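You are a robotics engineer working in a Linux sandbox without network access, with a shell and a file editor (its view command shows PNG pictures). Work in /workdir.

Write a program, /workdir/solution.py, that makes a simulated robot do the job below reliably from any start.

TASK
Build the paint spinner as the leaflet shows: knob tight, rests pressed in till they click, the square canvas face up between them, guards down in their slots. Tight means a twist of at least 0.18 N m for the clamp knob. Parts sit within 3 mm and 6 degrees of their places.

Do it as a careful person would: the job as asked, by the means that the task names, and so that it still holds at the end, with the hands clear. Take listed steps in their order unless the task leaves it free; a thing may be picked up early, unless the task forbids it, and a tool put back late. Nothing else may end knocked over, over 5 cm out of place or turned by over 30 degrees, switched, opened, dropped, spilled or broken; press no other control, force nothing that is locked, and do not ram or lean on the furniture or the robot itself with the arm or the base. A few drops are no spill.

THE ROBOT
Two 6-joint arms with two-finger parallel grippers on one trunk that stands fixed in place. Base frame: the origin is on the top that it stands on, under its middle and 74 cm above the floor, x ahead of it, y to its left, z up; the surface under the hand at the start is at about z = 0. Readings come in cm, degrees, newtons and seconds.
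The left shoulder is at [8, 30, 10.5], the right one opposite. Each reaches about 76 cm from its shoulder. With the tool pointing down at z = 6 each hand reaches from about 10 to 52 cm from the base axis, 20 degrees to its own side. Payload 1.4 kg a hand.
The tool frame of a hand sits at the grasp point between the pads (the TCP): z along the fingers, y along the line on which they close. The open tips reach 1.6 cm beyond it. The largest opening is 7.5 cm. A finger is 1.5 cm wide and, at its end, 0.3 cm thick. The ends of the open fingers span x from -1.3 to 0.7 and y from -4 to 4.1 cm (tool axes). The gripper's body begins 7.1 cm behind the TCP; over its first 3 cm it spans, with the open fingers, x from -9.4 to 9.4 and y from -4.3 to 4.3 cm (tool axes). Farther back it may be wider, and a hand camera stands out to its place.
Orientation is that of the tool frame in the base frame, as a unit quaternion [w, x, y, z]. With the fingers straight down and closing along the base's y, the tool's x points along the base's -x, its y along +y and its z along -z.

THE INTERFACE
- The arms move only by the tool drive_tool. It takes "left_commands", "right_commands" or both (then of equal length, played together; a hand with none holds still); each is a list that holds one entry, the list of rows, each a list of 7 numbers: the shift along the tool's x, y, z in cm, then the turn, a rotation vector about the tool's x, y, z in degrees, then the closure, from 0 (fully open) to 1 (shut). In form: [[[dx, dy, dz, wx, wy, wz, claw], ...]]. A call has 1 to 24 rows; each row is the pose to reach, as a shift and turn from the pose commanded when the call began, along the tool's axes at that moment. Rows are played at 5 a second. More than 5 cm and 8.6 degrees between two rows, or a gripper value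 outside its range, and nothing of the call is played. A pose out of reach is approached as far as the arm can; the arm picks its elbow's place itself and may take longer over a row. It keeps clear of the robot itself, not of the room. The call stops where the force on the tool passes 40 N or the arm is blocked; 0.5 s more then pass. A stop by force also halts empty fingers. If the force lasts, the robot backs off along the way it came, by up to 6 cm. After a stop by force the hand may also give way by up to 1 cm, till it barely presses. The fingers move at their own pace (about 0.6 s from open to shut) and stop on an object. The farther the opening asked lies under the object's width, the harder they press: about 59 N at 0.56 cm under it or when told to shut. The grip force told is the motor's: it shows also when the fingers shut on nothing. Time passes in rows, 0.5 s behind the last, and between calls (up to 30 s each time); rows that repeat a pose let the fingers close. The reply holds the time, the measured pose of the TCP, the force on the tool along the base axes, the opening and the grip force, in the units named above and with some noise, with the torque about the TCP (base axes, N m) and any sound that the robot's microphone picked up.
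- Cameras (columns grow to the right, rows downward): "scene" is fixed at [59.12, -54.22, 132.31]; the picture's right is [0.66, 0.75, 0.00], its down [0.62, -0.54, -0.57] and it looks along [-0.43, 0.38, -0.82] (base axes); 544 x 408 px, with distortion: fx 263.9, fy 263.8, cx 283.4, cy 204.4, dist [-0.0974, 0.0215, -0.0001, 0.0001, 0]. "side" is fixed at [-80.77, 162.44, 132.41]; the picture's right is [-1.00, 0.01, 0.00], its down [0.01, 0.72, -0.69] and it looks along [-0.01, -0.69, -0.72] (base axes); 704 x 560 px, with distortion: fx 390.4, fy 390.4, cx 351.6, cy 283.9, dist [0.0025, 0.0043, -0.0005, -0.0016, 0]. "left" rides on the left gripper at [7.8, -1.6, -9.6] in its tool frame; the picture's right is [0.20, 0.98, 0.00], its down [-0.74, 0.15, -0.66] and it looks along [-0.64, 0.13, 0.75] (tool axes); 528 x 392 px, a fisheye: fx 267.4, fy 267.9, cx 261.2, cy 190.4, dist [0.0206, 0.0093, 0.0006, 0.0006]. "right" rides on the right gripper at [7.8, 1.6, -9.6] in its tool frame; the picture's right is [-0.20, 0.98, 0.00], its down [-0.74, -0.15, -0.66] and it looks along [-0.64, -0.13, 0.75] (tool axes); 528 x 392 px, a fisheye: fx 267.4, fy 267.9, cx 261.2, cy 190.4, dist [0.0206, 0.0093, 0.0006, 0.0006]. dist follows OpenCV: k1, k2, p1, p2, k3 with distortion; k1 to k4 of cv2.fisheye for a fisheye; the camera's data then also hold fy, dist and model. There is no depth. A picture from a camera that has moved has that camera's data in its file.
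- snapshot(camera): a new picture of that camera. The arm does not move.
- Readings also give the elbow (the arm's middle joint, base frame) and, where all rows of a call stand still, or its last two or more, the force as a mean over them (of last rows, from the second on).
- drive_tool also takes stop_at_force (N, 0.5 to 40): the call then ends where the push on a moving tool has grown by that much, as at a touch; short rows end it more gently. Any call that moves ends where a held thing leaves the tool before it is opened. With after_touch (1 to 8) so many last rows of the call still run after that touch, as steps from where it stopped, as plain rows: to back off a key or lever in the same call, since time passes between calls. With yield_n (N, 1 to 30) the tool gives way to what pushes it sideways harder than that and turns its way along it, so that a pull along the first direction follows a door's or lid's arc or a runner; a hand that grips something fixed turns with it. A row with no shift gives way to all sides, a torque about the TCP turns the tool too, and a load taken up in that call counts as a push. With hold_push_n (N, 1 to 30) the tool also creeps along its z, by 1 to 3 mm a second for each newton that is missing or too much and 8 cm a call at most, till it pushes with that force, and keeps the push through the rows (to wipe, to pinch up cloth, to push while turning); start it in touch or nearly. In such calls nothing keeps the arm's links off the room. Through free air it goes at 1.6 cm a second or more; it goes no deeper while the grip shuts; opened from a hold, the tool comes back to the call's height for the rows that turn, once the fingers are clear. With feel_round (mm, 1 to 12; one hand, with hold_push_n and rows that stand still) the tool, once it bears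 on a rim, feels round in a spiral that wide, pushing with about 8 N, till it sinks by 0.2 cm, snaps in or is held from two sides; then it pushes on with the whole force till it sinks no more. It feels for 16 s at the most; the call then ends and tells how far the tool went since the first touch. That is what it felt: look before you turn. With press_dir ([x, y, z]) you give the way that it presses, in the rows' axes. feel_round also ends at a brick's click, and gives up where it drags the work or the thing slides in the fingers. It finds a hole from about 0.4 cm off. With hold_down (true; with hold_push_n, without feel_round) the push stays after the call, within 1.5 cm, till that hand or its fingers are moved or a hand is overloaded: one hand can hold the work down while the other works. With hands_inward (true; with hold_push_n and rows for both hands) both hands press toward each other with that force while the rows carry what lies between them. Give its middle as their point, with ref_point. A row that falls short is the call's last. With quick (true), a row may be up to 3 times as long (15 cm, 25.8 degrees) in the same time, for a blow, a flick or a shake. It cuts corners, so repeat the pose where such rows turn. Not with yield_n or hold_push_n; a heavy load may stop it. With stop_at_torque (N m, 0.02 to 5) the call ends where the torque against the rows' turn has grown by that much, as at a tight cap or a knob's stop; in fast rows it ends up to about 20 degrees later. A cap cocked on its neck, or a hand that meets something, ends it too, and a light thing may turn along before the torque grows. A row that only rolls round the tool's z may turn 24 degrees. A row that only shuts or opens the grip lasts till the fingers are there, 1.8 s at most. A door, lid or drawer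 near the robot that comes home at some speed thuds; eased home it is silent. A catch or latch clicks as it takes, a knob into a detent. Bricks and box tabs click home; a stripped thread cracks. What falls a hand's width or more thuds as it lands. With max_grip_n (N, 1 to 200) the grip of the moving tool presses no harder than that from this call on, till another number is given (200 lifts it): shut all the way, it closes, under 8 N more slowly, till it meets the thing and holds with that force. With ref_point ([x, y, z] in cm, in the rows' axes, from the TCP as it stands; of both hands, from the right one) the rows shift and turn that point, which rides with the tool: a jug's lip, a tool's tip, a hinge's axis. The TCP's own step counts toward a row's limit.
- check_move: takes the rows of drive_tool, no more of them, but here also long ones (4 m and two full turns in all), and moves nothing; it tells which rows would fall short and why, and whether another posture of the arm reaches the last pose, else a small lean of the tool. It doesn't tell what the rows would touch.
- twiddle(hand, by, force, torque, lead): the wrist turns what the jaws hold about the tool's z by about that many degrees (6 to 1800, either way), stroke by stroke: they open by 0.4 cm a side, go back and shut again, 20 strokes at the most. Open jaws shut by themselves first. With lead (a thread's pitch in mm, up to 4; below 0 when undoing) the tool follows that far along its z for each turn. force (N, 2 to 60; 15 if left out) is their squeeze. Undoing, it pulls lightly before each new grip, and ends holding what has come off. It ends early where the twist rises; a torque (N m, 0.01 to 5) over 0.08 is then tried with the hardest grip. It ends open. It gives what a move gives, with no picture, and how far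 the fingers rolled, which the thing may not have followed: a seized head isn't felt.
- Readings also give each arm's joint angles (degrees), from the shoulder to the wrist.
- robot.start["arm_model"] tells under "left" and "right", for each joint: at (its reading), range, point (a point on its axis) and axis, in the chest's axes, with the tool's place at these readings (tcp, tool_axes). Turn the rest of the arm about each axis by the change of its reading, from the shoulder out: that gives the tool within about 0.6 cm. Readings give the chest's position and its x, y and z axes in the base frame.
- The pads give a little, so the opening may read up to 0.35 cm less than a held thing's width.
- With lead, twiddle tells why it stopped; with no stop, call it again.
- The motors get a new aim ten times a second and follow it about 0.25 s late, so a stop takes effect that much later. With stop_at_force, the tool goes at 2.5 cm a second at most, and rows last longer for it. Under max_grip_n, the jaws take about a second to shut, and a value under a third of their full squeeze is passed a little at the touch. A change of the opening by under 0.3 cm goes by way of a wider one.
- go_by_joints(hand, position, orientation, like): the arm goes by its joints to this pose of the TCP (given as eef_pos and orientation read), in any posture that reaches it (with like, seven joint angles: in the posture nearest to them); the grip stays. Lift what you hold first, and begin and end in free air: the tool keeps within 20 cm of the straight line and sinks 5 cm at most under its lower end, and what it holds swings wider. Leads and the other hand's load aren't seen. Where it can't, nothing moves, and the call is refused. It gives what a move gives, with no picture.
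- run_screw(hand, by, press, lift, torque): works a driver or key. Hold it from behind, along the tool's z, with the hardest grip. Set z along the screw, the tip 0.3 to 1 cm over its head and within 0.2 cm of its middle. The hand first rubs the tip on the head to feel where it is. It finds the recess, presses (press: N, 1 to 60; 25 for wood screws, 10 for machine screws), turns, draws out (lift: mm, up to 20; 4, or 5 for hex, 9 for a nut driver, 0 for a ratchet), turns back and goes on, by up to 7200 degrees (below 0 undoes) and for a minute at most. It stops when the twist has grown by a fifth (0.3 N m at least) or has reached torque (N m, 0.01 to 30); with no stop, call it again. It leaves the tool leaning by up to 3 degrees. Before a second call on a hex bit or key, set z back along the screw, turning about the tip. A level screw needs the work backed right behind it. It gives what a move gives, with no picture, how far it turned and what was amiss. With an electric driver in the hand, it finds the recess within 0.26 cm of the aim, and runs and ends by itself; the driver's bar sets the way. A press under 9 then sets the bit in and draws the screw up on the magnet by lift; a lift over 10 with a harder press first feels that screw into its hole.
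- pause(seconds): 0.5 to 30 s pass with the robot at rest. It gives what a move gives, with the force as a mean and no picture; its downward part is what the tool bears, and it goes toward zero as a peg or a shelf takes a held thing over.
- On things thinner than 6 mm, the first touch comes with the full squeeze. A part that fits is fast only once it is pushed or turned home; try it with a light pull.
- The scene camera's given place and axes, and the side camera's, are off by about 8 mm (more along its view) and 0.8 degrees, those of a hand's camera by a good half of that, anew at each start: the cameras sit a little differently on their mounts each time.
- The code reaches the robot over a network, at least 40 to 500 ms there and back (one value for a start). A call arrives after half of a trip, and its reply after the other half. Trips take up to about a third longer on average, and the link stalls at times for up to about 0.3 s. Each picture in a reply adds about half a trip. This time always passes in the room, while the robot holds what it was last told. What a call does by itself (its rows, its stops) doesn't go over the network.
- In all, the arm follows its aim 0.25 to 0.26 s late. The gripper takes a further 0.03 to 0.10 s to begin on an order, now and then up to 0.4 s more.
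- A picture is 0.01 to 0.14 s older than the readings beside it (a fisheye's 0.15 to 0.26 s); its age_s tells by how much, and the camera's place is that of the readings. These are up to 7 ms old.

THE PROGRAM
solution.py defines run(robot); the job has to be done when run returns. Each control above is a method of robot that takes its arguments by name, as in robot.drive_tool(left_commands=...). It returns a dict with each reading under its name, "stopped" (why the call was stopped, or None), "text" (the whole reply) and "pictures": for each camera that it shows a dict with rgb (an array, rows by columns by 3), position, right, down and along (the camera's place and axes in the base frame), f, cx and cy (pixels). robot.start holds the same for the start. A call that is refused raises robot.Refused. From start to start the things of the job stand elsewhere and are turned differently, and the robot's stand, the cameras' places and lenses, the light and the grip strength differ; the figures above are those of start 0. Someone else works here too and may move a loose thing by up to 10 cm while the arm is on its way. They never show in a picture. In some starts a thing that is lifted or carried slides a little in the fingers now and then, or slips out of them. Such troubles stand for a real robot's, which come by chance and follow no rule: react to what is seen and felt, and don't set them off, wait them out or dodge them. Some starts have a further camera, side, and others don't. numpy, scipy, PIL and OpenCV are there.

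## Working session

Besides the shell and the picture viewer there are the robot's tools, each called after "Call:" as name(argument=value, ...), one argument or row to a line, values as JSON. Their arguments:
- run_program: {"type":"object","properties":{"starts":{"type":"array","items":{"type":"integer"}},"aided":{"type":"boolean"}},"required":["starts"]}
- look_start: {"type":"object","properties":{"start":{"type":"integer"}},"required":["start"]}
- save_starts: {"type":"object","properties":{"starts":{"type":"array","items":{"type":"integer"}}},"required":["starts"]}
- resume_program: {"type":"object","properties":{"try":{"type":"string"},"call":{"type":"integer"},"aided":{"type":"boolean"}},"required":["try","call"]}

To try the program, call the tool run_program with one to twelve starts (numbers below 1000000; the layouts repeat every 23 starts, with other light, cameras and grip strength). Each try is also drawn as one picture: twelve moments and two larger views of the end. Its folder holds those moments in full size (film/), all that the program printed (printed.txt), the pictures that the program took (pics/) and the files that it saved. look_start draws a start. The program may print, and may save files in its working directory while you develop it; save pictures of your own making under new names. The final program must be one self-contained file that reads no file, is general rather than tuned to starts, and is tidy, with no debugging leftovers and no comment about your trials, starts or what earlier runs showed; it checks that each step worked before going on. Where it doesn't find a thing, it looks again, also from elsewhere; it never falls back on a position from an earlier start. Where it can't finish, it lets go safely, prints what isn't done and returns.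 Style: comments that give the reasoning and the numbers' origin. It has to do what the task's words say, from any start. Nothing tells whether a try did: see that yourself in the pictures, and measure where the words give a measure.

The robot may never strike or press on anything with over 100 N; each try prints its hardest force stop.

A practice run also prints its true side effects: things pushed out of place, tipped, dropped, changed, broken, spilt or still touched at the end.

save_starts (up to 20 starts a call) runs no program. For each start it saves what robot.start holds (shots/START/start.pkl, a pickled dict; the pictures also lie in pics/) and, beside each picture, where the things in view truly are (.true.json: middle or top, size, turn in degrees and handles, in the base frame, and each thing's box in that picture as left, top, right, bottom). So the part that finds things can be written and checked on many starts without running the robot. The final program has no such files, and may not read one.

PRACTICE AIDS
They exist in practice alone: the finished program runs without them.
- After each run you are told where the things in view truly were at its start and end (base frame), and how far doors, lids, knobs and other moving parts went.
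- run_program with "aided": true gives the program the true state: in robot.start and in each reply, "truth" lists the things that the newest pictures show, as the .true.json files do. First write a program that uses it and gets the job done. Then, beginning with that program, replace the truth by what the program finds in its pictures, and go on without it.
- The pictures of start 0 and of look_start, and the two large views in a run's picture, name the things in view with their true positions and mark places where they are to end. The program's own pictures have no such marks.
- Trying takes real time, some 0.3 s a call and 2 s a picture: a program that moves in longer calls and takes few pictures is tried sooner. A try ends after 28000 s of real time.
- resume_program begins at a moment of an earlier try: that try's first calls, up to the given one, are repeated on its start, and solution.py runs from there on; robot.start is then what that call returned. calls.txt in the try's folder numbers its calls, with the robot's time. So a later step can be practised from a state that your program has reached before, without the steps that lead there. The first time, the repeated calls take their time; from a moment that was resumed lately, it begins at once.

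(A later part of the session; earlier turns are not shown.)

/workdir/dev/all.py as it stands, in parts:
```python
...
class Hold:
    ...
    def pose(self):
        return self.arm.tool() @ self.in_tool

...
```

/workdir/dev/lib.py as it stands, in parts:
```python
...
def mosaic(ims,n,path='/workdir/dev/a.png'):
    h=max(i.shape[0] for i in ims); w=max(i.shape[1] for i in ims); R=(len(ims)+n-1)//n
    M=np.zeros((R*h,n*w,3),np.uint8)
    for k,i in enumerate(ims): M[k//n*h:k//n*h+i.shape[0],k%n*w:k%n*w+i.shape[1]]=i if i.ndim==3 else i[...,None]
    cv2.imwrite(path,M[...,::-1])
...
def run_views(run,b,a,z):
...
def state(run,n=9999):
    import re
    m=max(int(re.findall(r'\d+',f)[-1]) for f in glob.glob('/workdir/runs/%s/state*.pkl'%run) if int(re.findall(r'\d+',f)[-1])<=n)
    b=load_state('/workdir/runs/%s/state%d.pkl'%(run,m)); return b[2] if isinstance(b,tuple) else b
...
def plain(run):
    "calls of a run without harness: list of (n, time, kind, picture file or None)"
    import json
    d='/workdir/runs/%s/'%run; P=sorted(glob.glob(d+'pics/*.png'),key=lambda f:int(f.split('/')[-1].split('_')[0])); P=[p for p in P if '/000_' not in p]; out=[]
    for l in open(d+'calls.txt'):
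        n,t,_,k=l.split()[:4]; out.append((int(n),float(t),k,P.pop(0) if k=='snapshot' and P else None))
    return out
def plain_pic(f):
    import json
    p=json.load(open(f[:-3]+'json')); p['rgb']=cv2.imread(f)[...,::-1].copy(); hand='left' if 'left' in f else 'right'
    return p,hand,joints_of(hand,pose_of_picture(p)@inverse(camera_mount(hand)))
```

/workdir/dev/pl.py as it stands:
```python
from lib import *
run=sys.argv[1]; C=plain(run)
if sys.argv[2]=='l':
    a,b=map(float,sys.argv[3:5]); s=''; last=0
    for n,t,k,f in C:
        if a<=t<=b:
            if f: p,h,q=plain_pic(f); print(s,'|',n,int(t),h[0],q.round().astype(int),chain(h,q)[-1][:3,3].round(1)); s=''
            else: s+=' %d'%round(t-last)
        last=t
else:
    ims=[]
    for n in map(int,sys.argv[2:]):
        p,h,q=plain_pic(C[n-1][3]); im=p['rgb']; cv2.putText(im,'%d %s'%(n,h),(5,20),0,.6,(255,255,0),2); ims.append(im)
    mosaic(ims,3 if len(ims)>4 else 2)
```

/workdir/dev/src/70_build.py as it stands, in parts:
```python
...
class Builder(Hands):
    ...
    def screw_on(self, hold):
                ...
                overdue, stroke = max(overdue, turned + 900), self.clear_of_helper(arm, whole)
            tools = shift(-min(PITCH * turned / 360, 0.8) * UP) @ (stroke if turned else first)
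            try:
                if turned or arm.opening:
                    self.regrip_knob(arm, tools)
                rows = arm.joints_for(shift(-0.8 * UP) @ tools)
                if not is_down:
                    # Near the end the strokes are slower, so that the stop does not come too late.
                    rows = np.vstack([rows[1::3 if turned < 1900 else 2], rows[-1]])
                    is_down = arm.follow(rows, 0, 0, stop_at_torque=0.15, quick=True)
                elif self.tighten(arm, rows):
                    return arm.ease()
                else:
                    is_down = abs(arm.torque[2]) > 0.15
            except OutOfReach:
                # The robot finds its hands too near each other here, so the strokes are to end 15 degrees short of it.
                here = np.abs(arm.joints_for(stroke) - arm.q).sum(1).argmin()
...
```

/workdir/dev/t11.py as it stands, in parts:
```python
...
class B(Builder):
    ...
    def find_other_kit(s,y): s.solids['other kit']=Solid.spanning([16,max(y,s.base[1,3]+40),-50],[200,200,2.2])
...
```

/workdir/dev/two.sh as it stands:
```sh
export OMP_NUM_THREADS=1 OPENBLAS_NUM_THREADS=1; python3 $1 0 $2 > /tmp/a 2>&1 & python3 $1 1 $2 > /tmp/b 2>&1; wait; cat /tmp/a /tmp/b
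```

```bash
cd /workdir/dev; sed -i 's/3 if turned < 1900 else 2/3 if turned < 1750 else 2/' src/70_build.py; for r in 1003 1004; do cat ../runs/033_start$r/printed.txt; python3 pl.py 033_start$r l 180 3000 | grep -E " r \[ *-?[0-9]+ +-?[0-9]+ +(1[0-9]|2[0-9]|3[0-5]) " | cut -c1-120; done
```

```text
Setback: a straight move leaves the right arm's reach.
The spinner is built.
Setback: a straight move leaves the right arm's reach.
Setback: the guard is no longer where it was.
The spinner is built.
```

```bash
cd /workdir/dev; for r in 1003 1004; do python3 pl.py 033_start$r l 180 3000 | awk -F'|' '{print $2}' | grep ' r ' | python3 -c "
import sys
for l in sys.stdin:
    q=[float(x) for x in l.split('[')[1].strip().strip(']').split()]
    if q[2]<42 or abs(q[3])>84 or abs(q[4])>80 or abs(q[5])>114 or q[2]>168: print(l.strip())
"; echo; done
```

```text
619 1492 r [-46  18 126  29 -84   5] [ 36.2 -37.4  10.1]

82 199 r [ 56  32  41  75  25 -37] [39.5  3.1 25.4]
88 212 r [70 38 36 73 38 79] [30.5 16.6 23.6]
133 330 r [ 55   8 111  85 -16 -95] [ 17.6 -12.8   7.6]
253 559 r [ 37  42  49  87  -3 -38] [40.3 -6.6 11.6]
260 569 r [ 37  42  50  87  -2 -39] [40.4 -6.6 11. ]
263 586 r [ 38  45  46  90  -1 -39] [40.5 -6.4 10.7]
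595 1286 r [ 13  20  87  69 -11 115] [ 43.  -14.3  10.7]
```

```bash
cd /workdir/dev; python3 pl.py 033_start1004 l 520 700 | cut -c1-110; python3 pl.py 033_start1003 l 1440 1600 | cut -c1-110
```

```text
 10 4 | 239 533 r [ 69 -20 137  53   6  29] [ 11.9 -13.2   5. ]
 3 | 241 537 r [ 68 -15 141  45   6  28] [ 12.4 -12.9   2. ]
 2 2 4 5 2 | 247 551 r [ 35  35  56  82  -7 -39] [40.3 -6.8 13.4]
 | 248 552 l [-56 -11 115  38   0  67] [29.   2.7 15.9]
 2 2 2 2 | 253 559 r [ 37  42  49  87  -3 -38] [40.3 -6.6 11.6]
 | 254 560 l [-56 -10 115  38   0  67] [29.   2.6 15.9]
 2 2 2 2 2 | 260 569 r [ 37  42  50  87  -2 -39] [40.4 -6.6 11. ]
 | 261 569 l [-56 -10 115  38   0  67] [29.1  2.6 15.9]
 17 | 263 586 r [ 38  45  46  90  -1 -39] [40.5 -6.4 10.7]
 | 264 587 l [-57 -10 115  38   0  67] [29.1  2.6 15.9]
 5 1 5 2 2 2 2 1 1 2 1 2 3 6 | 279 623 r [ 58  18 110  76  -7  17] [ 13.6 -11.7   5.3]
 3 2 2 2 | 284 631 r [ 59  18 118  68  -8  17] [ 12.4 -12.9   2.2]
 2 2 5 2 4 | 290 646 r [ 12  26  78  80 -24  86] [ 40.4 -12.1  13.4]
 | 291 646 l [-21  34  50  80  35   6] [42.   6.6 19.1]
 2 2 | 294 651 r [ 11  26  83  74 -25  86] [ 40.4 -11.9  11.2]
 | 295 651 l [-21  34  50  81  35   7] [42.   6.6 19.1]
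 2 2 | 298 655 r [ 11  25  87  70 -26  86] [ 40.3 -11.9  10.2]
 | 299 656 l [-21  34  50  80  35   7] [42.   6.6 19.1]
 3 1 2 2 | 304 664 r [  9  25  86  72 -26  84] [ 40.5 -13.1  10.9]
 | 305 664 l [-21  34  50  81  35   7] [42.   6.6 19.1]
 5 4 | 308 673 r [ 50  -3 124  50  -8 -39] [ 22.3 -11.1   4.8]
 3 | 310 676 r [ 51   1 127  44  -8 -39] [ 22.4 -10.5   2. ]
 1 2 4 5 2 | 316 691 r [30 35 56 78  3 15] [42.2 -8.4 13.1]
 | 317 692 l [-63 -17 136  12 -20 105] [30.9  2.8 15.2]
 3 | 319 694 r [30 35 62 73  3 15] [42.2 -8.4 11. ]
 | 320 695 l [-63 -17 136  12 -20 105] [30.9  2.8 15.2]
 2 2 | 323 699 r [30 35 65 71  3 15] [42.2 -8.4  9.9]
 | 324 700 l [-63 -17 136  12 -20 105] [30.8  2.8 15.2]
 4 2 | 595 1442 r [-57  31 140 -67 -43  77] [ 40.7 -56.8   4.7]
 3 2 | 598 1447 r [-57  32 138 -64 -45  76] [ 41.2 -56.9   4.7]
 3 1 2 5 1 5 4 | 606 1469 r [-39   4 142 -28 -80  60] [ 37.9 -34.2  15. ]
 | 607 1470 l [-58  35  42  60   9 109] [ 37.4 -18.   26.2]
 3 | 609 1474 r [-37  11 139 -33 -79  59] [ 39.7 -34.2  12.6]
 | 610 1474 l [-58  35  42  60   9 109] [ 37.4 -18.1  26.2]
 2 2 2 2 2 2 2 3 | 619 1492 r [-46  18 126  29 -84   5] [ 36.2 -37.4  10.1]
 | 620 1493 l [-58  35  42  60   9 109] [ 37.4 -18.1  26.2]
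 14 3 6 4 | 625 1521 r [35 16 76 72 11 39] [36.9 -9.  17.1]
 4 | 627 1525 r [34 18 82 65 11 38] [38.1 -9.  13.5]
 2 3 5 2 5 3 | 634 1545 r [-19   7  72  82  -5 -18] [ 36.3 -40.   23.1]
 | 635 1546 l [-63  39  44  26  -2  76] [ 40.  -25.1  30.2]
 3 2 2 2 | 640 1556 r [-18   5  80  76  -5 -18] [ 36.5 -40.1  20.6]
 | 641 1557 l [-63  40  44  26  -2  76] [ 40.  -25.1  30.2]
 3 2 2 | 645 1565 r [-18   4  87  70  -5 -18] [ 36.5 -40.   18.1]
 | 646 1566 l [-63  40  44  26  -2  76] [ 40.  -25.2  30.2]
 3 | 648 1569 r [-18   3  92  66  -5 -18] [ 36.5 -40.1  16.5]
 | 649 1570 l [-63  40  44  26  -2  76] [ 40.  -25.2  30.2]
 4 2 1 2 3 | 655 1582 r [-19   1  92  68  -5 -18] [ 35.6 -40.2  17.3]
 | 656 1582 l [-63  40  44  26  -2  76] [ 40.  -25.2  30.2]
 12 2 | 659 1596 l [-63  15  92  37 -43 -41] [34.3 -4.7 15.3]
```

```bash
cd /workdir; cat > /tmp/q.py <<'E'
from lib import *
import re
o=[]
for run in sorted(glob.glob('/workdir/runs/03[12]_start*'))[:24]:
    run=run.split('/')[-1]
    S=sorted(int(re.findall(r'\d+',f)[-1]) for f in glob.glob('/workdir/runs/%s/state*.pkl'%run))
    if not S: continue
    b=state(run,S[0]); b.views=list(run_views(run,b,0,80).values()); y=b.solids['stand'].pose[1,3]+10
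    b.find_other_kit(y); s=b.solids['other kit']; e=s.pose[1,3]-s.half[1]
    o.append('%d: %.0f %.1f'%(int(run.split('start')[1])%23,y-b.base[1,3],e-b.base[1,3]))
print(*o,sep=' | ')
E
cd dev; PYTHONPATH=.:$PYTHONPATH python3 /tmp/q.py; cd ..; time N=20 sh dev/two.sh dev/t11.py '[5,12,16,3]'
```

```text
0: 36 39.3 | 1: 34 39.6 | 2: 37 39.1 | 3: 35 41.3 | 4: 37 40.1 | 7: 39 40.6 | 9: 37 39.2 | 10: 37 39.8 | 11: 36 38.7 | 14: 34 38.3 | 16: 38 39.8 | 19: 36 38.2 | 5: 37 40.5 | 6: 35 39.6 | 8: 39 40.3 | 12: 36 40.5 | 13: 34 39.4 | 15: 34 39.5 | 17: 35 39.7 | 18: 38 39.4 | 20: 36 39.8 | 21: 36 40.0 | 22: 36 39.0 | 7: 39 40.7
5 BEA r0 SPA r0 BEA r0 HUB r0 BLA r4 ORA r1 KNO r0 <0.7 1.8 [ 46. -24.  49.  32.]> 16 32 1.7 RES (3,0) r1 RES (15,0) r4 RES (11,90) r1 RES (6,90) r1 CAN 3.3 3.4 3.8 6.3 inf 8.1 8.1 9.8 4.2 r3 GUA NLRF4 l0 GUA l0 GUA l2 [60s] GUA l2 | cpu 111 sim 1387
16 BEA r2 SPA r0 BEA r0 HUB r1 BLA r2 ORA r1 KNO r0 <1.5 2.5 [ 180. -156.   62.  -49.]> 24 34 2.3 RES (1,0) r0 RES (1,-90) r0 RES (1,-90) r0 RES (1,-90) r0 CAN inf inf inf inf 5.2 5.5 6.9 inf inf r5 GUA FNLR12 r0 GUA l2 GUA l7 GUA r0 | cpu 56 sim 1461
12 bearing {'name': 'ball bearing', 'centre': [14.0, 10.4, 1.2], 'size': [2.6, 2.6, 0.8], 'yaw': 26.0, 'tilt': 51, 'foot_top_z': [-0.2, 2.7]}
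12 BEA l1 SPA r0 BEA r2 HUB r0 BLA l2 ORA r0 KNO r0 <1.3 1.1 [180. -96.  73.  -4.]> 16 32 0.7 RES (20,30) r0 RES (17,90) r0 RES (12,-75) r2 RES (6,-90) r2 CAN 4.5 4.7 7.2 7.2 5.5 6.0 6.1 6.3 5.4 r4 GUA LNRF4 l0 GUA l0 GUA l2 GUA l5 | cpu 81 sim 1384
3 BEA r0 SPA r1 BEA r4 HUB r4 BLA r1 ORA r1 KNO r0 <0.7 3.4 [120.  11.  75.  13.]> 22 34 2.5 RES (2,0) r1 RES (7,75) r1 RES (1,0) r0 RES (5,165) r0 CAN 9.0 6.7 4.1 3.2 3.3 4.3 5.7 7.5 6.5 r3 GUA RFLN4 l0 GUA l0 GUA l2 GUA l4 | cpu 69 sim 1397
real	2m47.517s
user	5m9.272s
sys	0m4.504s
```

```bash
cd /workdir/dev; python3 final.py; cp -r src src_034; wc ../solution.py
```

```text
unused globals []
2843 lines; longest 130 ; over 125: 3
  2843  19001 153924 ../solution.py
```

Call:
run_program(
  starts=[1012,1013,1014,1015,1016,1017,1018,1019,1020,1021,1022,1023],
)

```text
start 1012: the program ran to its end; ended at 1912 s after 878 calls; force stops 0; side effects: none; picture: runs/034_start1012/film.png
truly, at the start (base frame, cm): spinner base middle [38.9, -19.0, 3.8], turned -84.0 degrees; ball bearing middle [13.5, -26.5, 0.4], turned 88.0 degrees; ball bearing middle [50.5, -41.4, 0.4], turned -65.0 degrees; brass spacer middle [45.6, -53.3, 0.7], turned -131.0 degrees; spinner hub middle [20.3, -24.6, 3.1], turned 92.0 degrees; black spinner arm middle [18.3, 7.7, 0.6], turned -43.0 degrees; orange spinner arm middle [13.3, -46.8, 0.6], turned -100.0 degrees; square canvas middle [41.7, -43.0, 4.2], turned -90.0 degrees; splash guard middle [43.0, 12.8, 7.5], turned -26.0 degrees; splash guard middle [41.3, 9.2, 7.5], turned -26.0 degrees; splash guard middle [39.5, 5.6, 7.5], turned -26.0 degrees; splash guard middle [37.8, 2.0, 7.5], turned -26.0 degrees; clamp knob middle [31.3, -51.9, 2.2], turned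 -152.0 degrees; canvas rest middle [21.1, -45.7, 2.2], turned 86.0 degrees; canvas rest middle [26.9, -46.2, 2.2], turned 86.0 degrees; canvas rest middle [20.6, -51.5, 2.2], turned 86.0 degrees
truly, at the end (base frame, cm): spinner base middle [38.9, -19.0, 3.8], turned -84.0 degrees; spinner hub middle [39.0, -19.1, 6.0], turned 26.0 degrees; black spinner arm middle [39.0, -19.1, 7.1], turned 142.0 degrees; orange spinner arm middle [39.0, -19.1, 7.1], turned -128.0 degrees; square canvas middle [38.9, -19.2, 10.2], turned -38.0 degrees; splash guard middle [27.3, -20.4, 7.8], turned -84.0 degrees; splash guard middle [37.7, -7.4, 7.8], turned 7.0 degrees; splash guard middle [40.1, -30.7, 7.8], turned 6.0 degrees; splash guard middle [50.6, -17.8, 7.8], turned -83.0 degrees; clamp knob middle [39.0, -19.1, 8.6], turned 140.0 degrees; canvas rest middle [34.7, -24.6, 8.6], turned -55.0 degrees; canvas rest middle [44.5, -23.4, 8.6], turned 34.0 degrees; canvas rest middle [33.5, -14.9, 8.7], turned -11.0 degrees; canvas rest middle [43.2, -13.6, 8.7], turned -100.0 degrees; spinner parts board middle [27.4, -46.0, 0.6], turned -94.0 degrees; short frame rail middle [29.8, 32.5, 0.6], turned 0.0 degrees
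Setback: the left arm would meet the robot.
Setback: the left arm would meet the robot.
Setback: the left arm would meet the robot.
The spinner is built.

start 1013: the program ran to its end; ended at 1711 s after 796 calls; force stops 0; side effects: none; picture: runs/034_start1013/film.png
truly, at the start (base frame, cm): spinner base middle [34.5, -14.0, 3.8], turned -90.0 degrees; ball bearing middle [31.1, -38.3, 1.6], turned -1.0 degrees; ball bearing middle [21.5, -56.0, 0.4], turned 160.0 degrees; brass spacer middle [20.5, -22.7, 0.8], turned -91.0 degrees; spinner hub middle [29.7, -54.7, 3.1], turned -28.0 degrees; black spinner arm middle [11.3, -13.6, 0.6], turned 86.0 degrees; orange spinner arm middle [17.1, -18.8, 0.6], turned -90.0 degrees; square canvas middle [41.2, -37.2, 4.2], turned -89.0 degrees; splash guard middle [28.5, 15.9, 7.5], turned -10.0 degrees; splash guard middle [27.8, 12.0, 7.5], turned -10.0 degrees; splash guard middle [27.1, 8.1, 7.5], turned -10.0 degrees; splash guard middle [26.4, 4.1, 7.5], turned -10.0 degrees; clamp knob middle [31.4, -44.0, 2.2], turned 91.0 degrees; canvas rest middle [19.2, -38.3, 2.2], turned 91.0 degrees; canvas rest middle [25.0, -38.3, 2.2], turned 91.0 degrees; canvas rest middle [19.2, -44.1, 2.2], turned 91.0 degrees
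truly, at the end (base frame, cm): spinner base middle [34.5, -14.0, 3.8], turned -90.0 degrees; spinner hub middle [34.5, -14.0, 6.0], turned 134.0 degrees; black spinner arm middle [34.4, -14.0, 7.1], turned 145.0 degrees; orange spinner arm middle [34.4, -14.0, 7.1], turned 56.0 degrees; square canvas middle [34.4, -14.0, 10.2], turned -34.0 degrees; splash guard middle [22.8, -13.9, 7.8], turned -90.0 degrees; splash guard middle [34.6, -2.3, 7.8], turned 0.0 degrees; splash guard middle [46.2, -14.1, 7.8], turned -90.0 degrees; splash guard middle [34.6, -25.8, 7.8], turned 0.0 degrees; clamp knob middle [34.5, -14.0, 8.6], turned -110.0 degrees; canvas rest middle [30.5, -19.8, 8.7], turned 90.0 degrees; canvas rest middle [40.1, -18.0, 8.7], turned 152.0 degrees; canvas rest middle [28.7, -10.1, 8.7], turned -152.0 degrees; canvas rest middle [38.3, -8.3, 8.7], turned 132.0 degrees; short frame rail middle [24.8, 37.5, 0.6], turned 0.0 degrees; short frame rail middle [24.8, 32.1, 0.6], turned 0.0 degrees
Setback: the orange arm is no longer where it was.
The spinner is built.

start 1014: the program ran to its end; ended at 1877 s after 895 calls; force stops 0; side effects: none; picture: runs/034_start1014/film.png
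truly, at the start (base frame, cm): spinner base middle [35.8, -28.0, 3.8], turned -88.0 degrees; ball bearing middle [9.4, -42.3, 0.4], turned -39.0 degrees; ball bearing middle [13.2, -34.1, 0.4], turned 171.0 degrees; brass spacer middle [35.2, -52.9, 1.9], turned 37.0 degrees; spinner hub middle [45.9, -63.3, 3.1], turned -1.0 degrees; black spinner arm middle [17.3, -21.6, 0.6], turned 80.0 degrees; orange spinner arm middle [6.6, -59.6, 0.6], turned -68.0 degrees; square canvas middle [46.8, -53.5, 4.2], turned -90.0 degrees; splash guard middle [37.9, 4.4, 7.5], turned -17.0 degrees; splash guard middle [36.7, 0.5, 7.5], turned -17.0 degrees; splash guard middle [35.5, -3.3, 7.5], turned -17.0 degrees; splash guard middle [34.3, -7.1, 7.5], turned -17.0 degrees; clamp knob middle [39.1, -60.5, 1.7], turned 128.0 degrees; canvas rest middle [23.1, -54.0, 2.2], turned 90.0 degrees; canvas rest middle [28.9, -54.0, 2.2], turned 90.0 degrees; canvas rest middle [23.1, -59.8, 2.2], turned 90.0 degrees
truly, at the end (base frame, cm): spinner base middle [33.9, -30.5, 3.8], turned -88.0 degrees; ball bearing middle [34.0, -30.5, 5.1], turned -1.0 degrees; ball bearing middle [34.0, -30.4, 2.9], turned -156.0 degrees; brass spacer middle [34.0, -30.5, 4.0], turned 88.0 degrees; spinner hub middle [34.0, -30.4, 6.0], turned -19.0 degrees; black spinner arm middle [33.9, -30.4, 7.1], turned -42.0 degrees; orange spinner arm middle [33.9, -30.4, 7.1], turned -131.0 degrees; square canvas middle [33.9, -30.4, 10.2], turned -41.0 degrees; splash guard middle [22.3, -30.9, 7.8], turned -88.0 degrees; splash guard middle [33.6, -18.8, 7.8], turned 2.0 degrees; splash guard middle [45.7, -30.2, 7.8], turned -88.0 degrees; splash guard middle [34.3, -42.2, 7.8], turned 2.0 degrees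; clamp knob middle [34.0, -30.4, 8.6], turned -51.0 degrees; canvas rest middle [28.8, -25.7, 8.7], turned -14.0 degrees; canvas rest middle [29.4, -35.7, 8.6], turned 64.0 degrees; canvas rest middle [39.1, -35.1, 8.7], turned 169.0 degrees
Setback: the fingers meet something beside the bearing.
The spinner is built.

start 1015: the program ran to its end; ended at 2048 s after 923 calls; force stops 0; side effects: none; picture: runs/034_start1015/film.png
truly, at the start (base frame, cm): spinner base middle [37.9, -5.6, 3.8], turned -90.0 degrees; ball bearing middle [17.3, 3.3, 1.2], turned -94.0 degrees; ball bearing middle [30.7, -42.1, 0.4], turned 88.0 degrees; brass spacer middle [12.3, 1.3, 0.7], turned 29.0 degrees; spinner hub middle [14.8, -34.3, 3.1], turned 111.0 degrees; black spinner arm middle [15.6, 4.6, 0.6], turned 91.0 degrees; orange spinner arm middle [23.3, 19.5, 0.6], turned -86.0 degrees; square canvas middle [46.8, -33.0, 4.2], turned -87.0 degrees; splash guard middle [45.2, 25.8, 7.5], turned -24.0 degrees; splash guard middle [43.6, 22.1, 7.5], turned -24.0 degrees; splash guard middle [42.0, 18.4, 7.5], turned -24.0 degrees; splash guard middle [40.4, 14.8, 7.5], turned -24.0 degrees; clamp knob middle [35.0, -36.3, 2.2], turned -24.0 degrees; canvas rest middle [24.1, -30.4, 2.2], turned 92.0 degrees; canvas rest middle [29.9, -30.2, 2.2], turned 92.0 degrees; canvas rest middle [24.3, -36.2, 2.2], turned 92.0 degrees
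truly, at the end (base frame, cm): spinner base middle [37.9, -5.6, 3.8], turned -90.0 degrees; ball bearing middle [38.0, -5.6, 5.1], turned -45.0 degrees; ball bearing middle [37.9, -5.5, 2.9], turned -179.0 degrees; spinner hub middle [38.0, -5.5, 6.0], turned 171.0 degrees; black spinner arm middle [38.0, -5.6, 7.1], turned -121.0 degrees; orange spinner arm middle [38.0, -5.6, 7.1], turned 151.0 degrees; square canvas middle [37.9, -5.6, 10.2], turned -29.0 degrees; splash guard middle [26.2, -5.6, 7.8], turned -90.0 degrees; splash guard middle [49.7, -5.5, 7.8], turned -90.0 degrees; splash guard middle [38.0, 6.1, 7.8], turned 0.0 degrees; splash guard middle [37.9, -17.3, 7.8], turned -180.0 degrees; clamp knob middle [38.0, -5.5, 8.6], turned -117.0 degrees; canvas rest middle [34.4, -11.6, 8.7], turned -104.0 degrees; canvas rest middle [41.5, 0.4, 8.7], turned 93.0 degrees; canvas rest middle [31.9, -2.2, 8.6], turned 179.0 degrees; canvas rest middle [44.1, -9.0, 8.7], turned 0.0 degrees
Setback: the guard does not go into its slots.
The spinner is built.

start 1016: the program ran to its end; ended at 2195 s after 899 calls; force stops 0; side effects: none; picture: runs/034_start1016/film.png
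truly, at the start (base frame, cm): spinner base middle [39.9, -9.5, 3.8], turned -92.0 degrees; ball bearing middle [20.6, -21.7, 0.4], turned 133.0 degrees; brass spacer middle [29.4, -48.6, 0.7], turned 75.0 degrees; spinner hub middle [22.0, -48.2, 3.1], turned -83.0 degrees; black spinner arm middle [8.3, 12.4, 0.6], turned 83.0 degrees; orange spinner arm middle [15.0, -11.5, 0.6], turned -160.0 degrees; square canvas middle [45.3, -31.5, 4.2], turned -89.0 degrees; splash guard middle [37.2, 23.5, 7.5], turned 21.0 degrees; splash guard middle [38.8, 19.5, 7.5], turned 21.0 degrees; splash guard middle [40.3, 15.4, 7.5], turned 20.0 degrees; splash guard middle [41.7, 12.0, 7.5], turned 21.0 degrees; clamp knob middle [35.4, -41.1, 2.2], turned 86.0 degrees; canvas rest middle [23.7, -34.4, 2.2], turned 86.0 degrees; canvas rest middle [29.5, -34.8, 2.2], turned 86.0 degrees; canvas rest middle [23.3, -40.1, 2.2], turned 86.0 degrees; canvas rest middle [29.0, -40.6, 2.2], turned 86.0 degrees
truly, at the end (base frame, cm): spinner base middle [39.9, -9.5, 3.8], turned -92.0 degrees; spinner hub middle [39.8, -9.5, 6.0], turned 81.0 degrees; black spinner arm middle [39.9, -9.4, 7.1], turned 35.0 degrees; orange spinner arm middle [39.9, -9.4, 7.1], turned -56.0 degrees; square canvas middle [39.9, -9.4, 10.3], turned -55.0 degrees; splash guard middle [51.5, -9.9, 7.8], turned -92.0 degrees; splash guard middle [40.4, 2.2, 7.8], turned -2.0 degrees; splash guard middle [28.3, -9.2, 7.8], turned -92.0 degrees; splash guard middle [39.7, -21.3, 7.8], turned -2.0 degrees; clamp knob middle [39.8, -9.5, 8.6], turned -133.0 degrees; canvas rest middle [35.9, -3.7, 8.6], turned 142.0 degrees; canvas rest middle [43.8, -15.2, 8.8], turned -12.0 degrees; canvas rest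 middle [34.2, -13.4, 8.7], turned -75.0 degrees; short frame rail middle [29.8, 37.1, 0.6], turned 0.0 degrees; short frame rail middle [29.8, 42.5, 0.6], turned 0.0 degrees; spinner parts board middle [30.2, -34.6, 0.6], turned -94.0 degrees
Setback: stopped in row 16 (right hand): the held thing left the tool.
Setback: the guard is no longer where it was.
The spinner is built.

start 1017: the program ran to its end; ended at 1713 s after 827 calls; force stops 0; side effects: none; picture: runs/034_start1017/film.png
truly, at the start (base frame, cm): spinner base middle [38.4, 0.1, 3.8], turned -90.0 degrees; ball bearing middle [39.2, -38.2, 0.4], turned 53.0 degrees; ball bearing middle [31.5, -19.5, 1.6], turned 34.0 degrees; brass spacer middle [18.8, 9.6, 0.7], turned 170.0 degrees; spinner hub middle [14.9, -14.1, 3.1], turned -91.0 degrees; black spinner arm middle [14.0, 24.8, 0.6], turned -86.0 degrees; orange spinner arm middle [14.1, -3.5, 0.6], turned 32.0 degrees; square canvas middle [44.4, -21.5, 4.2], turned -85.0 degrees; splash guard middle [44.0, 32.8, 7.5], turned -1.0 degrees; splash guard middle [44.0, 28.8, 7.5], turned -1.0 degrees; splash guard middle [43.9, 24.8, 7.5], turned -1.0 degrees; splash guard middle [43.8, 20.8, 7.5], turned -1.0 degrees; clamp knob middle [37.5, -31.6, 2.2], turned -76.0 degrees; canvas rest middle [23.1, -24.0, 2.2], turned 90.0 degrees; canvas rest middle [28.9, -24.0, 2.2], turned 90.0 degrees; canvas rest middle [23.1, -29.8, 2.2], turned 90.0 degrees
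truly, at the end (base frame, cm): spinner base middle [38.4, 0.1, 3.8], turned -90.0 degrees; spinner hub middle [38.5, 0.1, 6.0], turned 48.0 degrees; black spinner arm middle [38.5, 0.2, 7.1], turned -2.0 degrees; orange spinner arm middle [38.5, 0.2, 7.1], turned 86.0 degrees; square canvas middle [38.4, 0.2, 10.3], turned -93.0 degrees; splash guard middle [26.8, 0.3, 7.8], turned -91.0 degrees; splash guard middle [38.6, 11.8, 7.8], turned 0.0 degrees; splash guard middle [50.1, -0.1, 7.8], turned -90.0 degrees; splash guard middle [38.4, -11.6, 7.8], turned 0.0 degrees; clamp knob middle [38.5, 0.1, 8.6], turned 40.0 degrees; canvas rest middle [31.5, 0.5, 8.7], turned -62.0 degrees; canvas rest middle [38.0, -6.8, 8.8], turned 21.0 degrees; canvas rest middle [39.0, 7.1, 8.6], turned -124.0 degrees; spinner parts board middle [29.5, -23.7, 0.6], turned -89.0 degrees; short frame rail middle [29.8, 47.1, 0.6], turned 0.0 degrees; long divider middle [34.3, 41.5, 0.5], turned 0.0 degrees
Setback: the guard is no longer where it was.
The spinner is built.

start 1018: the program ran to its end; ended at 2520 s after 1152 calls; force stops 1, the hardest at 40 N; side effects: none; picture: runs/034_start1018/film.png
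truly, at the start (base frame, cm): spinner base middle [39.5, -3.9, 3.8], turned -92.0 degrees; ball bearing middle [16.8, -19.3, 0.4], turned 158.0 degrees; ball bearing middle [33.3, -44.9, 0.4], turned -82.0 degrees; brass spacer middle [16.7, 1.3, 0.7], turned 142.0 degrees; spinner hub middle [36.1, -24.9, 4.3], turned -121.0 degrees; black spinner arm middle [12.3, 10.2, 0.6], turned -70.0 degrees; orange spinner arm middle [12.2, -8.4, 0.6], turned -175.0 degrees; square canvas middle [46.8, -28.5, 4.2], turned -90.0 degrees; splash guard middle [35.7, 26.8, 7.5], turned 0.0 degrees; splash guard middle [35.8, 22.5, 7.5], turned 0.0 degrees; splash guard middle [35.8, 18.7, 7.5], turned 0.0 degrees; splash guard middle [35.8, 14.8, 7.5], turned 0.0 degrees; clamp knob middle [35.8, -35.6, 2.2], turned -45.0 degrees; canvas rest middle [22.4, -28.4, 2.2], turned 87.0 degrees; canvas rest middle [28.2, -28.8, 2.2], turned 87.0 degrees; canvas rest middle [22.1, -34.2, 2.2], turned 87.0 degrees
truly, at the end (base frame, cm): spinner base middle [39.9, -3.9, 3.8], turned -92.0 degrees; spinner hub middle [39.7, -3.9, 6.0], turned -17.0 degrees; black spinner arm middle [39.8, -3.9, 7.1], turned -121.0 degrees; orange spinner arm middle [39.8, -3.9, 7.1], turned 148.0 degrees; square canvas middle [39.6, -3.9, 10.2], turned -32.0 degrees; splash guard middle [40.1, 7.9, 7.8], turned -2.0 degrees; splash guard middle [28.2, -3.4, 7.8], turned -92.0 degrees; splash guard middle [51.6, -4.3, 7.8], turned -92.0 degrees; splash guard middle [39.6, -15.5, 7.8], turned -2.0 degrees; clamp knob middle [39.7, -3.9, 8.6], turned 26.0 degrees; canvas rest middle [36.2, -9.8, 8.7], turned -98.0 degrees; canvas rest middle [43.4, 2.1, 8.7], turned 73.0 degrees; canvas rest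 middle [33.9, -0.1, 8.7], turned 173.0 degrees; canvas rest middle [45.6, -7.6, 8.7], turned 108.0 degrees; short frame rail middle [29.8, 42.1, 0.6], turned 0.0 degrees; spinner parts board middle [29.2, -28.5, 0.6], turned -92.0 degrees
Setback: the fingers meet something beside the spacer.
Setback: the hub has slipped from the fingers.
Setback: stopped in row 10 (right hand): the force on the tool passed its limit at 40 N (the readings are from after the stop).
Setback: the rest is no longer where it was.
Setback: the fingers meet something beside the rest.
The spinner is built.

start 1019: the program ran to its end; ended at 1712 s after 806 calls; force stops 0; side effects: none; picture: runs/034_start1019/film.png
truly, at the start (base frame, cm): spinner base middle [39.6, -20.1, 3.8], turned -87.0 degrees; ball bearing middle [20.0, -15.6, 0.4], turned 5.0 degrees; brass spacer middle [28.2, -41.2, 1.9], turned -172.0 degrees; spinner hub middle [12.5, -42.0, 3.1], turned 99.0 degrees; black spinner arm middle [22.2, 7.3, 0.6], turned 62.0 degrees; orange spinner arm middle [10.9, -12.7, 0.6], turned -118.0 degrees; square canvas middle [45.4, -48.7, 4.2], turned -103.0 degrees; splash guard middle [44.3, 14.6, 7.5], turned 1.0 degrees; splash guard middle [44.4, 10.6, 7.5], turned 1.0 degrees; splash guard middle [44.5, 6.6, 7.5], turned 1.0 degrees; splash guard middle [44.5, 2.6, 7.5], turned 1.0 degrees; clamp knob middle [33.6, -53.8, 2.2], turned 79.0 degrees; canvas rest middle [22.7, -45.8, 2.2], turned 79.0 degrees; canvas rest middle [28.4, -46.9, 2.2], turned 79.0 degrees; canvas rest middle [21.6, -51.5, 2.2], turned 79.0 degrees; canvas rest middle [27.3, -52.6, 2.2], turned 79.0 degrees
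truly, at the end (base frame, cm): spinner base middle [39.6, -20.1, 3.8], turned -87.0 degrees; ball bearing middle [39.6, -20.0, 5.1], turned -102.0 degrees; spinner hub middle [39.6, -20.0, 6.0], turned -159.0 degrees; black spinner arm middle [39.6, -20.0, 7.1], turned 57.0 degrees; orange spinner arm middle [39.6, -20.0, 7.1], turned -32.0 degrees; square canvas middle [39.6, -19.9, 10.3], turned -31.0 degrees; splash guard middle [51.3, -19.6, 7.8], turned -87.0 degrees; splash guard middle [27.9, -20.7, 7.8], turned -87.0 degrees; splash guard middle [39.0, -8.4, 7.8], turned 2.0 degrees; splash guard middle [40.2, -31.8, 7.8], turned 3.0 degrees; clamp knob middle [39.6, -20.0, 8.6], turned -138.0 degrees; canvas rest middle [33.8, -16.3, 8.7], turned -149.0 degrees; canvas rest middle [35.8, -25.7, 8.7], turned -61.0 degrees; canvas rest middle [45.6, -23.7, 8.7], turned 51.0 degrees; canvas rest middle [43.5, -14.2, 8.7], turned -90.0 degrees; short frame rail middle [29.8, 32.5, 0.6], turned 0.0 degrees
Setback: the guard has slipped from the fingers.
The spinner is built.

start 1020: the program ran to its end; ended at 2159 s after 862 calls; force stops 0; side effects: none; picture: runs/034_start1020/film.png
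truly, at the start (base frame, cm): spinner base middle [40.1, -9.7, 3.8], turned -92.0 degrees; brass spacer middle [32.7, -44.4, 0.7], turned 52.0 degrees; spinner hub middle [36.0, -27.8, 4.3], turned 26.0 degrees; black spinner arm middle [13.1, 1.1, 0.6], turned -92.0 degrees; orange spinner arm middle [20.9, -13.0, 0.6], turned -89.0 degrees; square canvas middle [46.9, -35.8, 4.2], turned -92.0 degrees; splash guard middle [38.9, 24.5, 7.5], turned 20.0 degrees; splash guard middle [40.3, 20.7, 7.5], turned 20.0 degrees; splash guard middle [41.7, 17.0, 7.5], turned 20.0 degrees; splash guard middle [43.1, 13.2, 7.5], turned 20.0 degrees; clamp knob middle [35.3, -39.8, 2.2], turned 90.0 degrees; canvas rest middle [23.1, -34.0, 2.2], turned 90.0 degrees; canvas rest middle [28.9, -34.0, 2.2], turned 90.0 degrees; canvas rest middle [23.1, -39.8, 2.2], turned 90.0 degrees; canvas rest middle [28.9, -39.8, 2.2], turned 90.0 degrees; long divider middle [34.3, 31.5, 0.5], turned 0.0 degrees
truly, at the end (base frame, cm): spinner base middle [40.1, -9.7, 3.8], turned -92.0 degrees; spinner hub middle [40.1, -9.7, 6.0], turned -123.0 degrees; black spinner arm middle [40.1, -9.6, 7.1], turned 58.0 degrees; orange spinner arm middle [40.1, -9.6, 7.1], turned -34.0 degrees; square canvas middle [40.1, -9.7, 10.2], turned -33.0 degrees; splash guard middle [28.4, -9.4, 7.8], turned -92.0 degrees; splash guard middle [40.5, 2.0, 7.8], turned -2.0 degrees; splash guard middle [51.8, -10.2, 7.8], turned 88.0 degrees; splash guard middle [39.6, -21.3, 7.8], turned -2.0 degrees; clamp knob middle [40.1, -9.7, 8.6], turned -65.0 degrees; canvas rest middle [36.5, -15.5, 8.7], turned -82.0 degrees; canvas rest middle [34.4, -5.8, 8.7], turned 175.0 degrees; canvas rest middle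 [45.9, -13.5, 8.7], turned 21.0 degrees; canvas rest middle [43.8, -3.7, 8.7], turned -138.0 degrees; spinner parts board middle [29.6, -33.6, 0.6], turned -89.0 degrees; short frame rail middle [29.8, 37.1, 0.6], turned 0.0 degrees
Setback: stopped in row 7 (right hand): the held thing left the tool.
Setback: stopped in row 12 (right hand): the held thing left the tool.
The spinner is built.

start 1021: the program ran to its end; ended at 1674 s after 790 calls; force stops 0; side effects: none; picture: runs/034_start1021/film.png
truly, at the start (base frame, cm): spinner base middle [39.0, 1.2, 3.8], turned -93.0 degrees; ball bearing middle [18.9, -39.7, 0.4], turned -168.0 degrees; ball bearing middle [19.5, 1.2, 0.4], turned 10.0 degrees; brass spacer middle [43.3, -34.1, 0.7], turned -20.0 degrees; spinner hub middle [35.6, -22.3, 4.3], turned 89.0 degrees; black spinner arm middle [15.1, 11.8, 0.6], turned -140.0 degrees; orange spinner arm middle [13.8, -15.3, 0.6], turned -111.0 degrees; square canvas middle [47.1, -22.8, 4.2], turned -91.0 degrees; splash guard middle [49.0, 34.0, 7.5], turned -22.0 degrees; splash guard middle [47.5, 30.3, 7.5], turned -22.0 degrees; splash guard middle [45.9, 26.6, 7.5], turned -22.0 degrees; splash guard middle [44.4, 22.9, 7.5], turned -22.0 degrees; clamp knob middle [40.3, -30.0, 1.6], turned -84.0 degrees; canvas rest middle [23.4, -23.0, 2.2], turned 89.0 degrees; canvas rest middle [29.2, -23.1, 2.2], turned 89.0 degrees; canvas rest middle [23.3, -28.8, 2.2], turned 89.0 degrees
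truly, at the end (base frame, cm): spinner base middle [39.0, 1.2, 3.8], turned -93.0 degrees; spinner hub middle [38.9, 1.2, 6.0], turned -107.0 degrees; black spinner arm middle [39.0, 1.2, 7.1], turned -44.0 degrees; orange spinner arm middle [39.0, 1.2, 7.1], turned -133.0 degrees; square canvas middle [39.0, 1.3, 10.2], turned -42.0 degrees; splash guard middle [50.7, 0.6, 7.8], turned -92.0 degrees; splash guard middle [38.6, -10.5, 7.8], turned -2.0 degrees; splash guard middle [27.4, 1.8, 7.8], turned -93.0 degrees; splash guard middle [39.5, 12.9, 7.8], turned -3.0 degrees; canvas rest middle [34.3, -3.9, 8.7], turned -118.0 degrees; canvas rest middle [44.0, -3.6, 8.6], turned 17.0 degrees; canvas rest middle [34.0, 6.1, 8.6], turned -91.0 degrees; canvas rest middle [43.7, 6.3, 8.7], turned -151.0 degrees; short frame rail middle [29.8, 47.1, 0.6], turned 0.0 degrees; long divider middle [34.3, 41.5, 0.5], turned 0.0 degrees; spinner parts board middle [30.0, -22.7, 0.6], turned -90.0 degrees
The spinner is built.

start 1022: the program ran to its end; ended at 1762 s after 855 calls; force stops 0; side effects: none; picture: runs/034_start1022/film.png
truly, at the start (base frame, cm): spinner base middle [39.5, 1.0, 3.8], turned -90.0 degrees; ball bearing middle [20.1, -10.8, 0.4], turned -48.0 degrees; ball bearing middle [52.6, -31.6, 0.4], turned -8.0 degrees; brass spacer middle [21.0, 11.8, 0.7], turned -9.0 degrees; spinner hub middle [13.6, -16.4, 3.1], turned -81.0 degrees; black spinner arm middle [15.1, 12.2, 0.6], turned -82.0 degrees; orange spinner arm middle [21.9, 2.4, 0.6], turned -86.0 degrees; square canvas middle [47.1, -21.3, 4.2], turned -89.0 degrees; splash guard middle [42.0, 34.1, 7.5], turned 3.0 degrees; splash guard middle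 [42.2, 30.1, 7.5], turned 3.0 degrees; splash guard middle [42.4, 26.1, 7.5], turned 3.0 degrees; splash guard middle [42.6, 22.1, 7.5], turned 3.0 degrees; clamp knob middle [36.1, -30.5, 2.2], turned 102.0 degrees; canvas rest middle [23.0, -27.3, 2.2], turned 102.0 degrees; canvas rest middle [28.6, -26.1, 2.2], turned 102.0 degrees; canvas rest middle [24.1, -33.0, 2.2], turned 102.0 degrees
truly, at the end (base frame, cm): spinner base middle [39.5, 1.0, 3.8], turned -90.0 degrees; spinner hub middle [39.6, 1.0, 6.0], turned 53.0 degrees; black spinner arm middle [39.6, 1.0, 7.1], turned -38.0 degrees; orange spinner arm middle [39.6, 1.0, 7.1], turned 54.0 degrees; square canvas middle [39.5, 1.0, 10.2], turned -36.0 degrees; splash guard middle [51.2, 1.0, 7.8], turned -90.0 degrees; splash guard middle [39.4, -10.7, 7.8], turned 0.0 degrees; splash guard middle [39.6, 12.7, 7.8], turned 0.0 degrees; splash guard middle [27.8, 1.0, 7.8], turned -90.0 degrees; clamp knob middle [39.6, 1.0, 8.6], turned -122.0 degrees; canvas rest middle [45.1, -3.2, 8.7], turned 31.0 degrees; canvas rest middle [35.5, -4.6, 8.7], turned -178.0 degrees; canvas rest middle [34.1, 5.3, 8.7], turned -177.0 degrees; short frame rail middle [29.8, 47.1, 0.6], turned 0.0 degrees; spinner parts board middle [29.2, -25.6, 0.6], turned -78.0 degrees; long divider middle [34.3, 41.5, 0.5], turned 0.0 degrees
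Setback: the guard has slipped from the fingers.
Setback: the guard is no longer where it was.
The spinner is built.

start 1023: the program ran to its end; ended at 1848 s after 851 calls; force stops 0; side effects: none; picture: runs/034_start1023/film.png
truly, at the start (base frame, cm): spinner base middle [38.5, -27.7, 3.8], turned -91.0 degrees; ball bearing middle [18.5, -21.8, 0.4], turned -26.0 degrees; ball bearing middle [11.5, -42.0, 0.4], turned 18.0 degrees; brass spacer middle [12.4, -54.8, 0.7], turned -157.0 degrees; spinner hub middle [34.4, -69.1, 3.1], turned 38.0 degrees; black spinner arm middle [22.2, -12.5, 0.6], turned -90.0 degrees; orange spinner arm middle [15.9, -23.1, 0.6], turned 108.0 degrees; square canvas middle [46.8, -53.5, 4.2], turned -90.0 degrees; splash guard middle [40.9, 3.9, 7.5], turned 12.0 degrees; splash guard middle [41.8, 0.0, 7.5], turned 12.0 degrees; splash guard middle [42.6, -3.9, 7.5], turned 12.0 degrees; splash guard middle [43.5, -7.8, 7.5], turned 12.0 degrees; clamp knob middle [37.0, -58.7, 2.2], turned 97.0 degrees; canvas rest middle [24.2, -54.5, 2.2], turned 97.0 degrees; canvas rest middle [30.0, -53.7, 2.2], turned 97.0 degrees; canvas rest middle [24.9, -60.2, 2.2], turned 97.0 degrees
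truly, at the end (base frame, cm): spinner base middle [38.5, -27.7, 3.8], turned -91.0 degrees; spinner hub middle [38.5, -27.7, 6.0], turned -8.0 degrees; black spinner arm middle [38.5, -27.7, 7.1], turned 59.0 degrees; orange spinner arm middle [38.5, -27.7, 7.1], turned -30.0 degrees; square canvas middle [38.4, -27.7, 10.2], turned -30.0 degrees; splash guard middle [38.7, -16.0, 7.8], turned -1.0 degrees; splash guard middle [26.8, -27.7, 7.8], turned -91.0 degrees; splash guard middle [50.2, -27.8, 7.8], turned -91.0 degrees; splash guard middle [38.4, -39.4, 7.8], turned -1.0 degrees; canvas rest middle [32.5, -24.3, 8.7], turned -96.0 degrees; canvas rest middle [35.0, -33.7, 8.7], turned -71.0 degrees; canvas rest middle [42.1, -21.8, 8.7], turned 170.0 degrees; canvas rest middle [44.5, -31.2, 8.6], turned 126.0 degrees; long frame rail middle [22.8, 42.5, 0.6], turned -90.0 degrees; frame backboard middle [37.5, 42.5, 1.9], turned -90.0 degrees; spinner parts board middle [30.3, -53.4, 0.6], turned -82.0 degrees
The spinner is built.
```

```bash
cd /workdir/dev; cp ../solution.py x/solution_034.py; cat > /tmp/q.py <<'E'
from lib import *
ims=[]
for s in range(1012,1024):
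    C=[c for c in plain('034_start%d'%s) if c[3]]
    p,h,q=plain_pic(C[-2][3]); im=p['rgb']; cv2.putText(im,'%d'%s,(5,20),0,.6,(255,255,0),2); ims.append(cv2.resize(im,None,fx=.72,fy=.72,interpolation=cv2.INTER_AREA))
mosaic(ims,4)
E
PYTHONPATH=.:$PYTHONPATH python3 /tmp/q.py; python3 pl.py 034_start1018 l 280 760 | awk -F'|' '{print $2}' | cut -c1-70 | head -120
```

```text
 126 288 r [ 69  13 103  49 -30 -37] [12.5  4.7  7.2]
 129 294 r [64 35 71 84  2 95] [19.8  6.5  7.2]
 131 298 r [ 53 -16 144   4 -22  58] [17.1  1.4  9.3]
 134 306 r [ 77  15 103  52  -6 -47] [15.2  3.   5.3]
 139 313 r [ 78  18 107  46  -5 -45] [14.6  3.4  2.2]
 144 327 r [39 35 63 71 -2 -4] [38.9 -2.7 10.1]
 145 327 l [-29 -28 140   5  38  -5] [27.7  5.9 17.4]
 150 334 r [39 35 68 66 -2 -3] [39.  -2.6  8.3]
 151 334 l [-29 -28 140   5  38  -5] [27.7  5.9 17.4]
 154 338 r [39 34 71 62 -3 -3] [38.9 -2.7  7.3]
 155 338 l [-29 -28 140   5  38  -5] [27.7  5.9 17.4]
 160 345 r [39 32 71 63 -3 -4] [38.7 -2.9  8.4]
 161 345 l [-29 -28 140   5  38  -5] [27.7  5.9 17.3]
 163 349 r [ 64 -20 134  70  23  70] [ 14.9 -18.3   6.6]
 166 355 r [ 16  -5 127  68 -27 -51] [ 20.9 -21.    6.2]
 169 365 r [ 64  10 108  75  -1 -93] [21.  -8.6  6.8]
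 172 373 r [ 46 -27 142  55   1  31] [ 15.4 -17.8   4.8]
 174 376 r [ 44 -23 146  47   2  30] [ 16.2 -17.8   2.1]
 179 389 r [39 36 62 71 -2 -3] [39.  -2.7 10. ]
 180 389 l [-21 -27 139  11  46  -5] [28.   8.4 16.6]
 185 396 r [40 38 64 69 -1 -3] [38.8 -2.6  7.7]
 186 397 l [-21 -27 139  11  46  -5] [28.   8.4 16.5]
 191 404 r [40 40 63 70 -1 -3] [38.9 -2.2  7. ]
 192 404 l [-21 -27 139  11  46  -5] [28.   8.4 16.5]
 197 410 r [40 39 58 75 -1 -3] [38.9 -2.4  9.7]
 198 410 l [-21 -27 139  11  46  -5] [28.   8.4 16.5]
 201 416 r [ 10   6 108  55  -2  -5] [ 35.4 -24.8   7.9]
 203 419 r [ 10   8 113  48  -2  -5] [ 35.7 -24.6   4.9]
 211 437 r [ 15  19  68  82 -12  26] [ 38.8 -16.   18.8]
 213 441 r [-18   1  96  74 -25  51] [ 36.  -28.8  18.6]
 215 445 r [-28   9 100  86 -43  73] [ 35.5 -29.5  18.4]
 217 448 r [-29  10  96  84 -28  53] [ 33.6 -32.5  16. ]
 220 456 r [  7   5 109  56   3  38] [ 35.6 -24.2   7.8]
 222 459 r [  7   8 113  49   2  37] [ 36.  -24.4   5. ]
 227 472 r [39 35 60 74 -2 -3] [38.8 -2.8 11.6]
 228 472 l [ -65  -39  156  -10  -36 -102] [25.4  3.  19.3]
 231 476 r [39 35 64 70 -3 -4] [38.6 -2.8  9.6]
 232 476 l [ -66  -39  156  -10  -37 -102] [25.4  3.  19.2]
 238 484 r [39 34 67 67 -3 -3] [38.8 -2.8  8.8]
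 239 485 l [ -66  -39  156  -10  -37 -102] [25.4  3.  19.2]
 244 492 r [39 34 67 68 -3 -4] [38.7 -3.1  9.6]
 245 492 l [ -65  -39  156  -10  -37 -102] [25.4  3.  19.2]
 249 502 r [ 70  21  77  62 -14 -43] [19.   9.9 14. ]
 252 508 r [86 27 65 70  6 70] [ 6.8 15.1 15.7]
 254 513 r [ 60   5 105  50 -21  22] [16.1  2.4 11.8]
 256 524 r [ 84  27  87  44  -9 -24] [ 9.4 14.   5.7]
 259 529 r [ 85  30  89  40  -9 -23] [ 8.8 14.6  3.3]
 266 548 r [39 30 63 64  2 11] [41.2 -1.3 14.1]
 267 548 l [-54 -27 140  16  -3  96] [30.1  5.8 15.7]
 269 550 r [38 31 67 60  1 11] [41.4 -1.5 11.9]
 270 551 l [-54 -27 140  16  -3  96] [30.1  5.8 15.7]
 273 555 r [39 31 68 60  3 11] [41.3 -1.3 11.2]
 274 555 l [-54 -27 140  16  -3  96] [30.1  5.8 15.6]
 279 562 r [40 28 71 59  3 12] [40.4 -1.6 11.8]
 280 562 l [-54 -27 140  15  -3  96] [30.1  5.8 15.6]
 285 576 r [ 59   1 122  56  -6  54] [14.  -6.5  5. ]
 290 583 r [ 60   4 126  49  -7  55] [13.6 -6.2  2.1]
 296 598 r [26 29 68 78 -7 89] [40.9 -5.6 13.2]
 297 598 l [-82   3 124  14 -43  26] [23.7 -2.5 10.1]
 299 601 r [26 29 73 73 -7 89] [40.7 -5.4 11.2]
 300 601 l [-82   3 124  14 -43  26] [23.7 -2.5 10.1]
 303 605 r [27 29 75 71 -7 89] [40.7 -5.3 10.1]
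 304 605 l [-82   3 124  14 -43  26] [23.7 -2.5 10.1]
 307 624 r [28 26 81 66 -7 91] [39.9 -5.   9.3]
 308 624 l [-82   3 124  14 -43  26] [23.7 -2.5 10.1]
 327 673 r [27 30 76 71 -8 90] [40.3 -5.1  9.2]
 328 674 l [-82   3 124  14 -43  26] [23.7 -2.5 10.1]
 330 676 r [26 31 66 79 -8 90] [40.9 -5.6 13. ]
 331 676 l [-82   3 124  14 -43  26] [23.7 -2.5 10.1]
 333 679 r [27 29 73 73 -7 91] [40.6 -5.4 11.2]
 334 679 l [-82   3 124  14 -43  26] [23.7 -2.5 10.1]
 337 682 r [27 28 77 70 -7 92] [40.4 -5.2 10.3]
 338 683 l [-82   3 124  14 -43  26] [23.7 -2.5 10. ]
 346 694 r [27 28 73 74 -7 92] [40.5 -5.4 11.8]
 347 694 l [-82   3 124  14 -43  26] [23.7 -2.5 10. ]
 350 701 r [-13   7 111  52  -1   0] [ 35.2 -36.3   6.5]
 355 709 r [-13   9 114  46  -1   0] [ 35.8 -36.4   3.7]
 361 721 r [40 37 51 80 -2 -3] [38.6 -2.5 14.1]
 362 721 l [-76 -27 144   1 -48 -13] [24.5  4.4 15. ]
 367 728 r [39 37 55 77 -4 -4] [38.8 -2.5 12.2]
 368 729 l [-76 -27 144   1 -48 -13] [24.5  4.4 15. ]
 374 737 r [39 38 55 77 -4 -4] [38.9 -2.6 11.2]
 375 737 l [-76 -27 145   1 -48 -13] [24.5  4.4 15. ]
```

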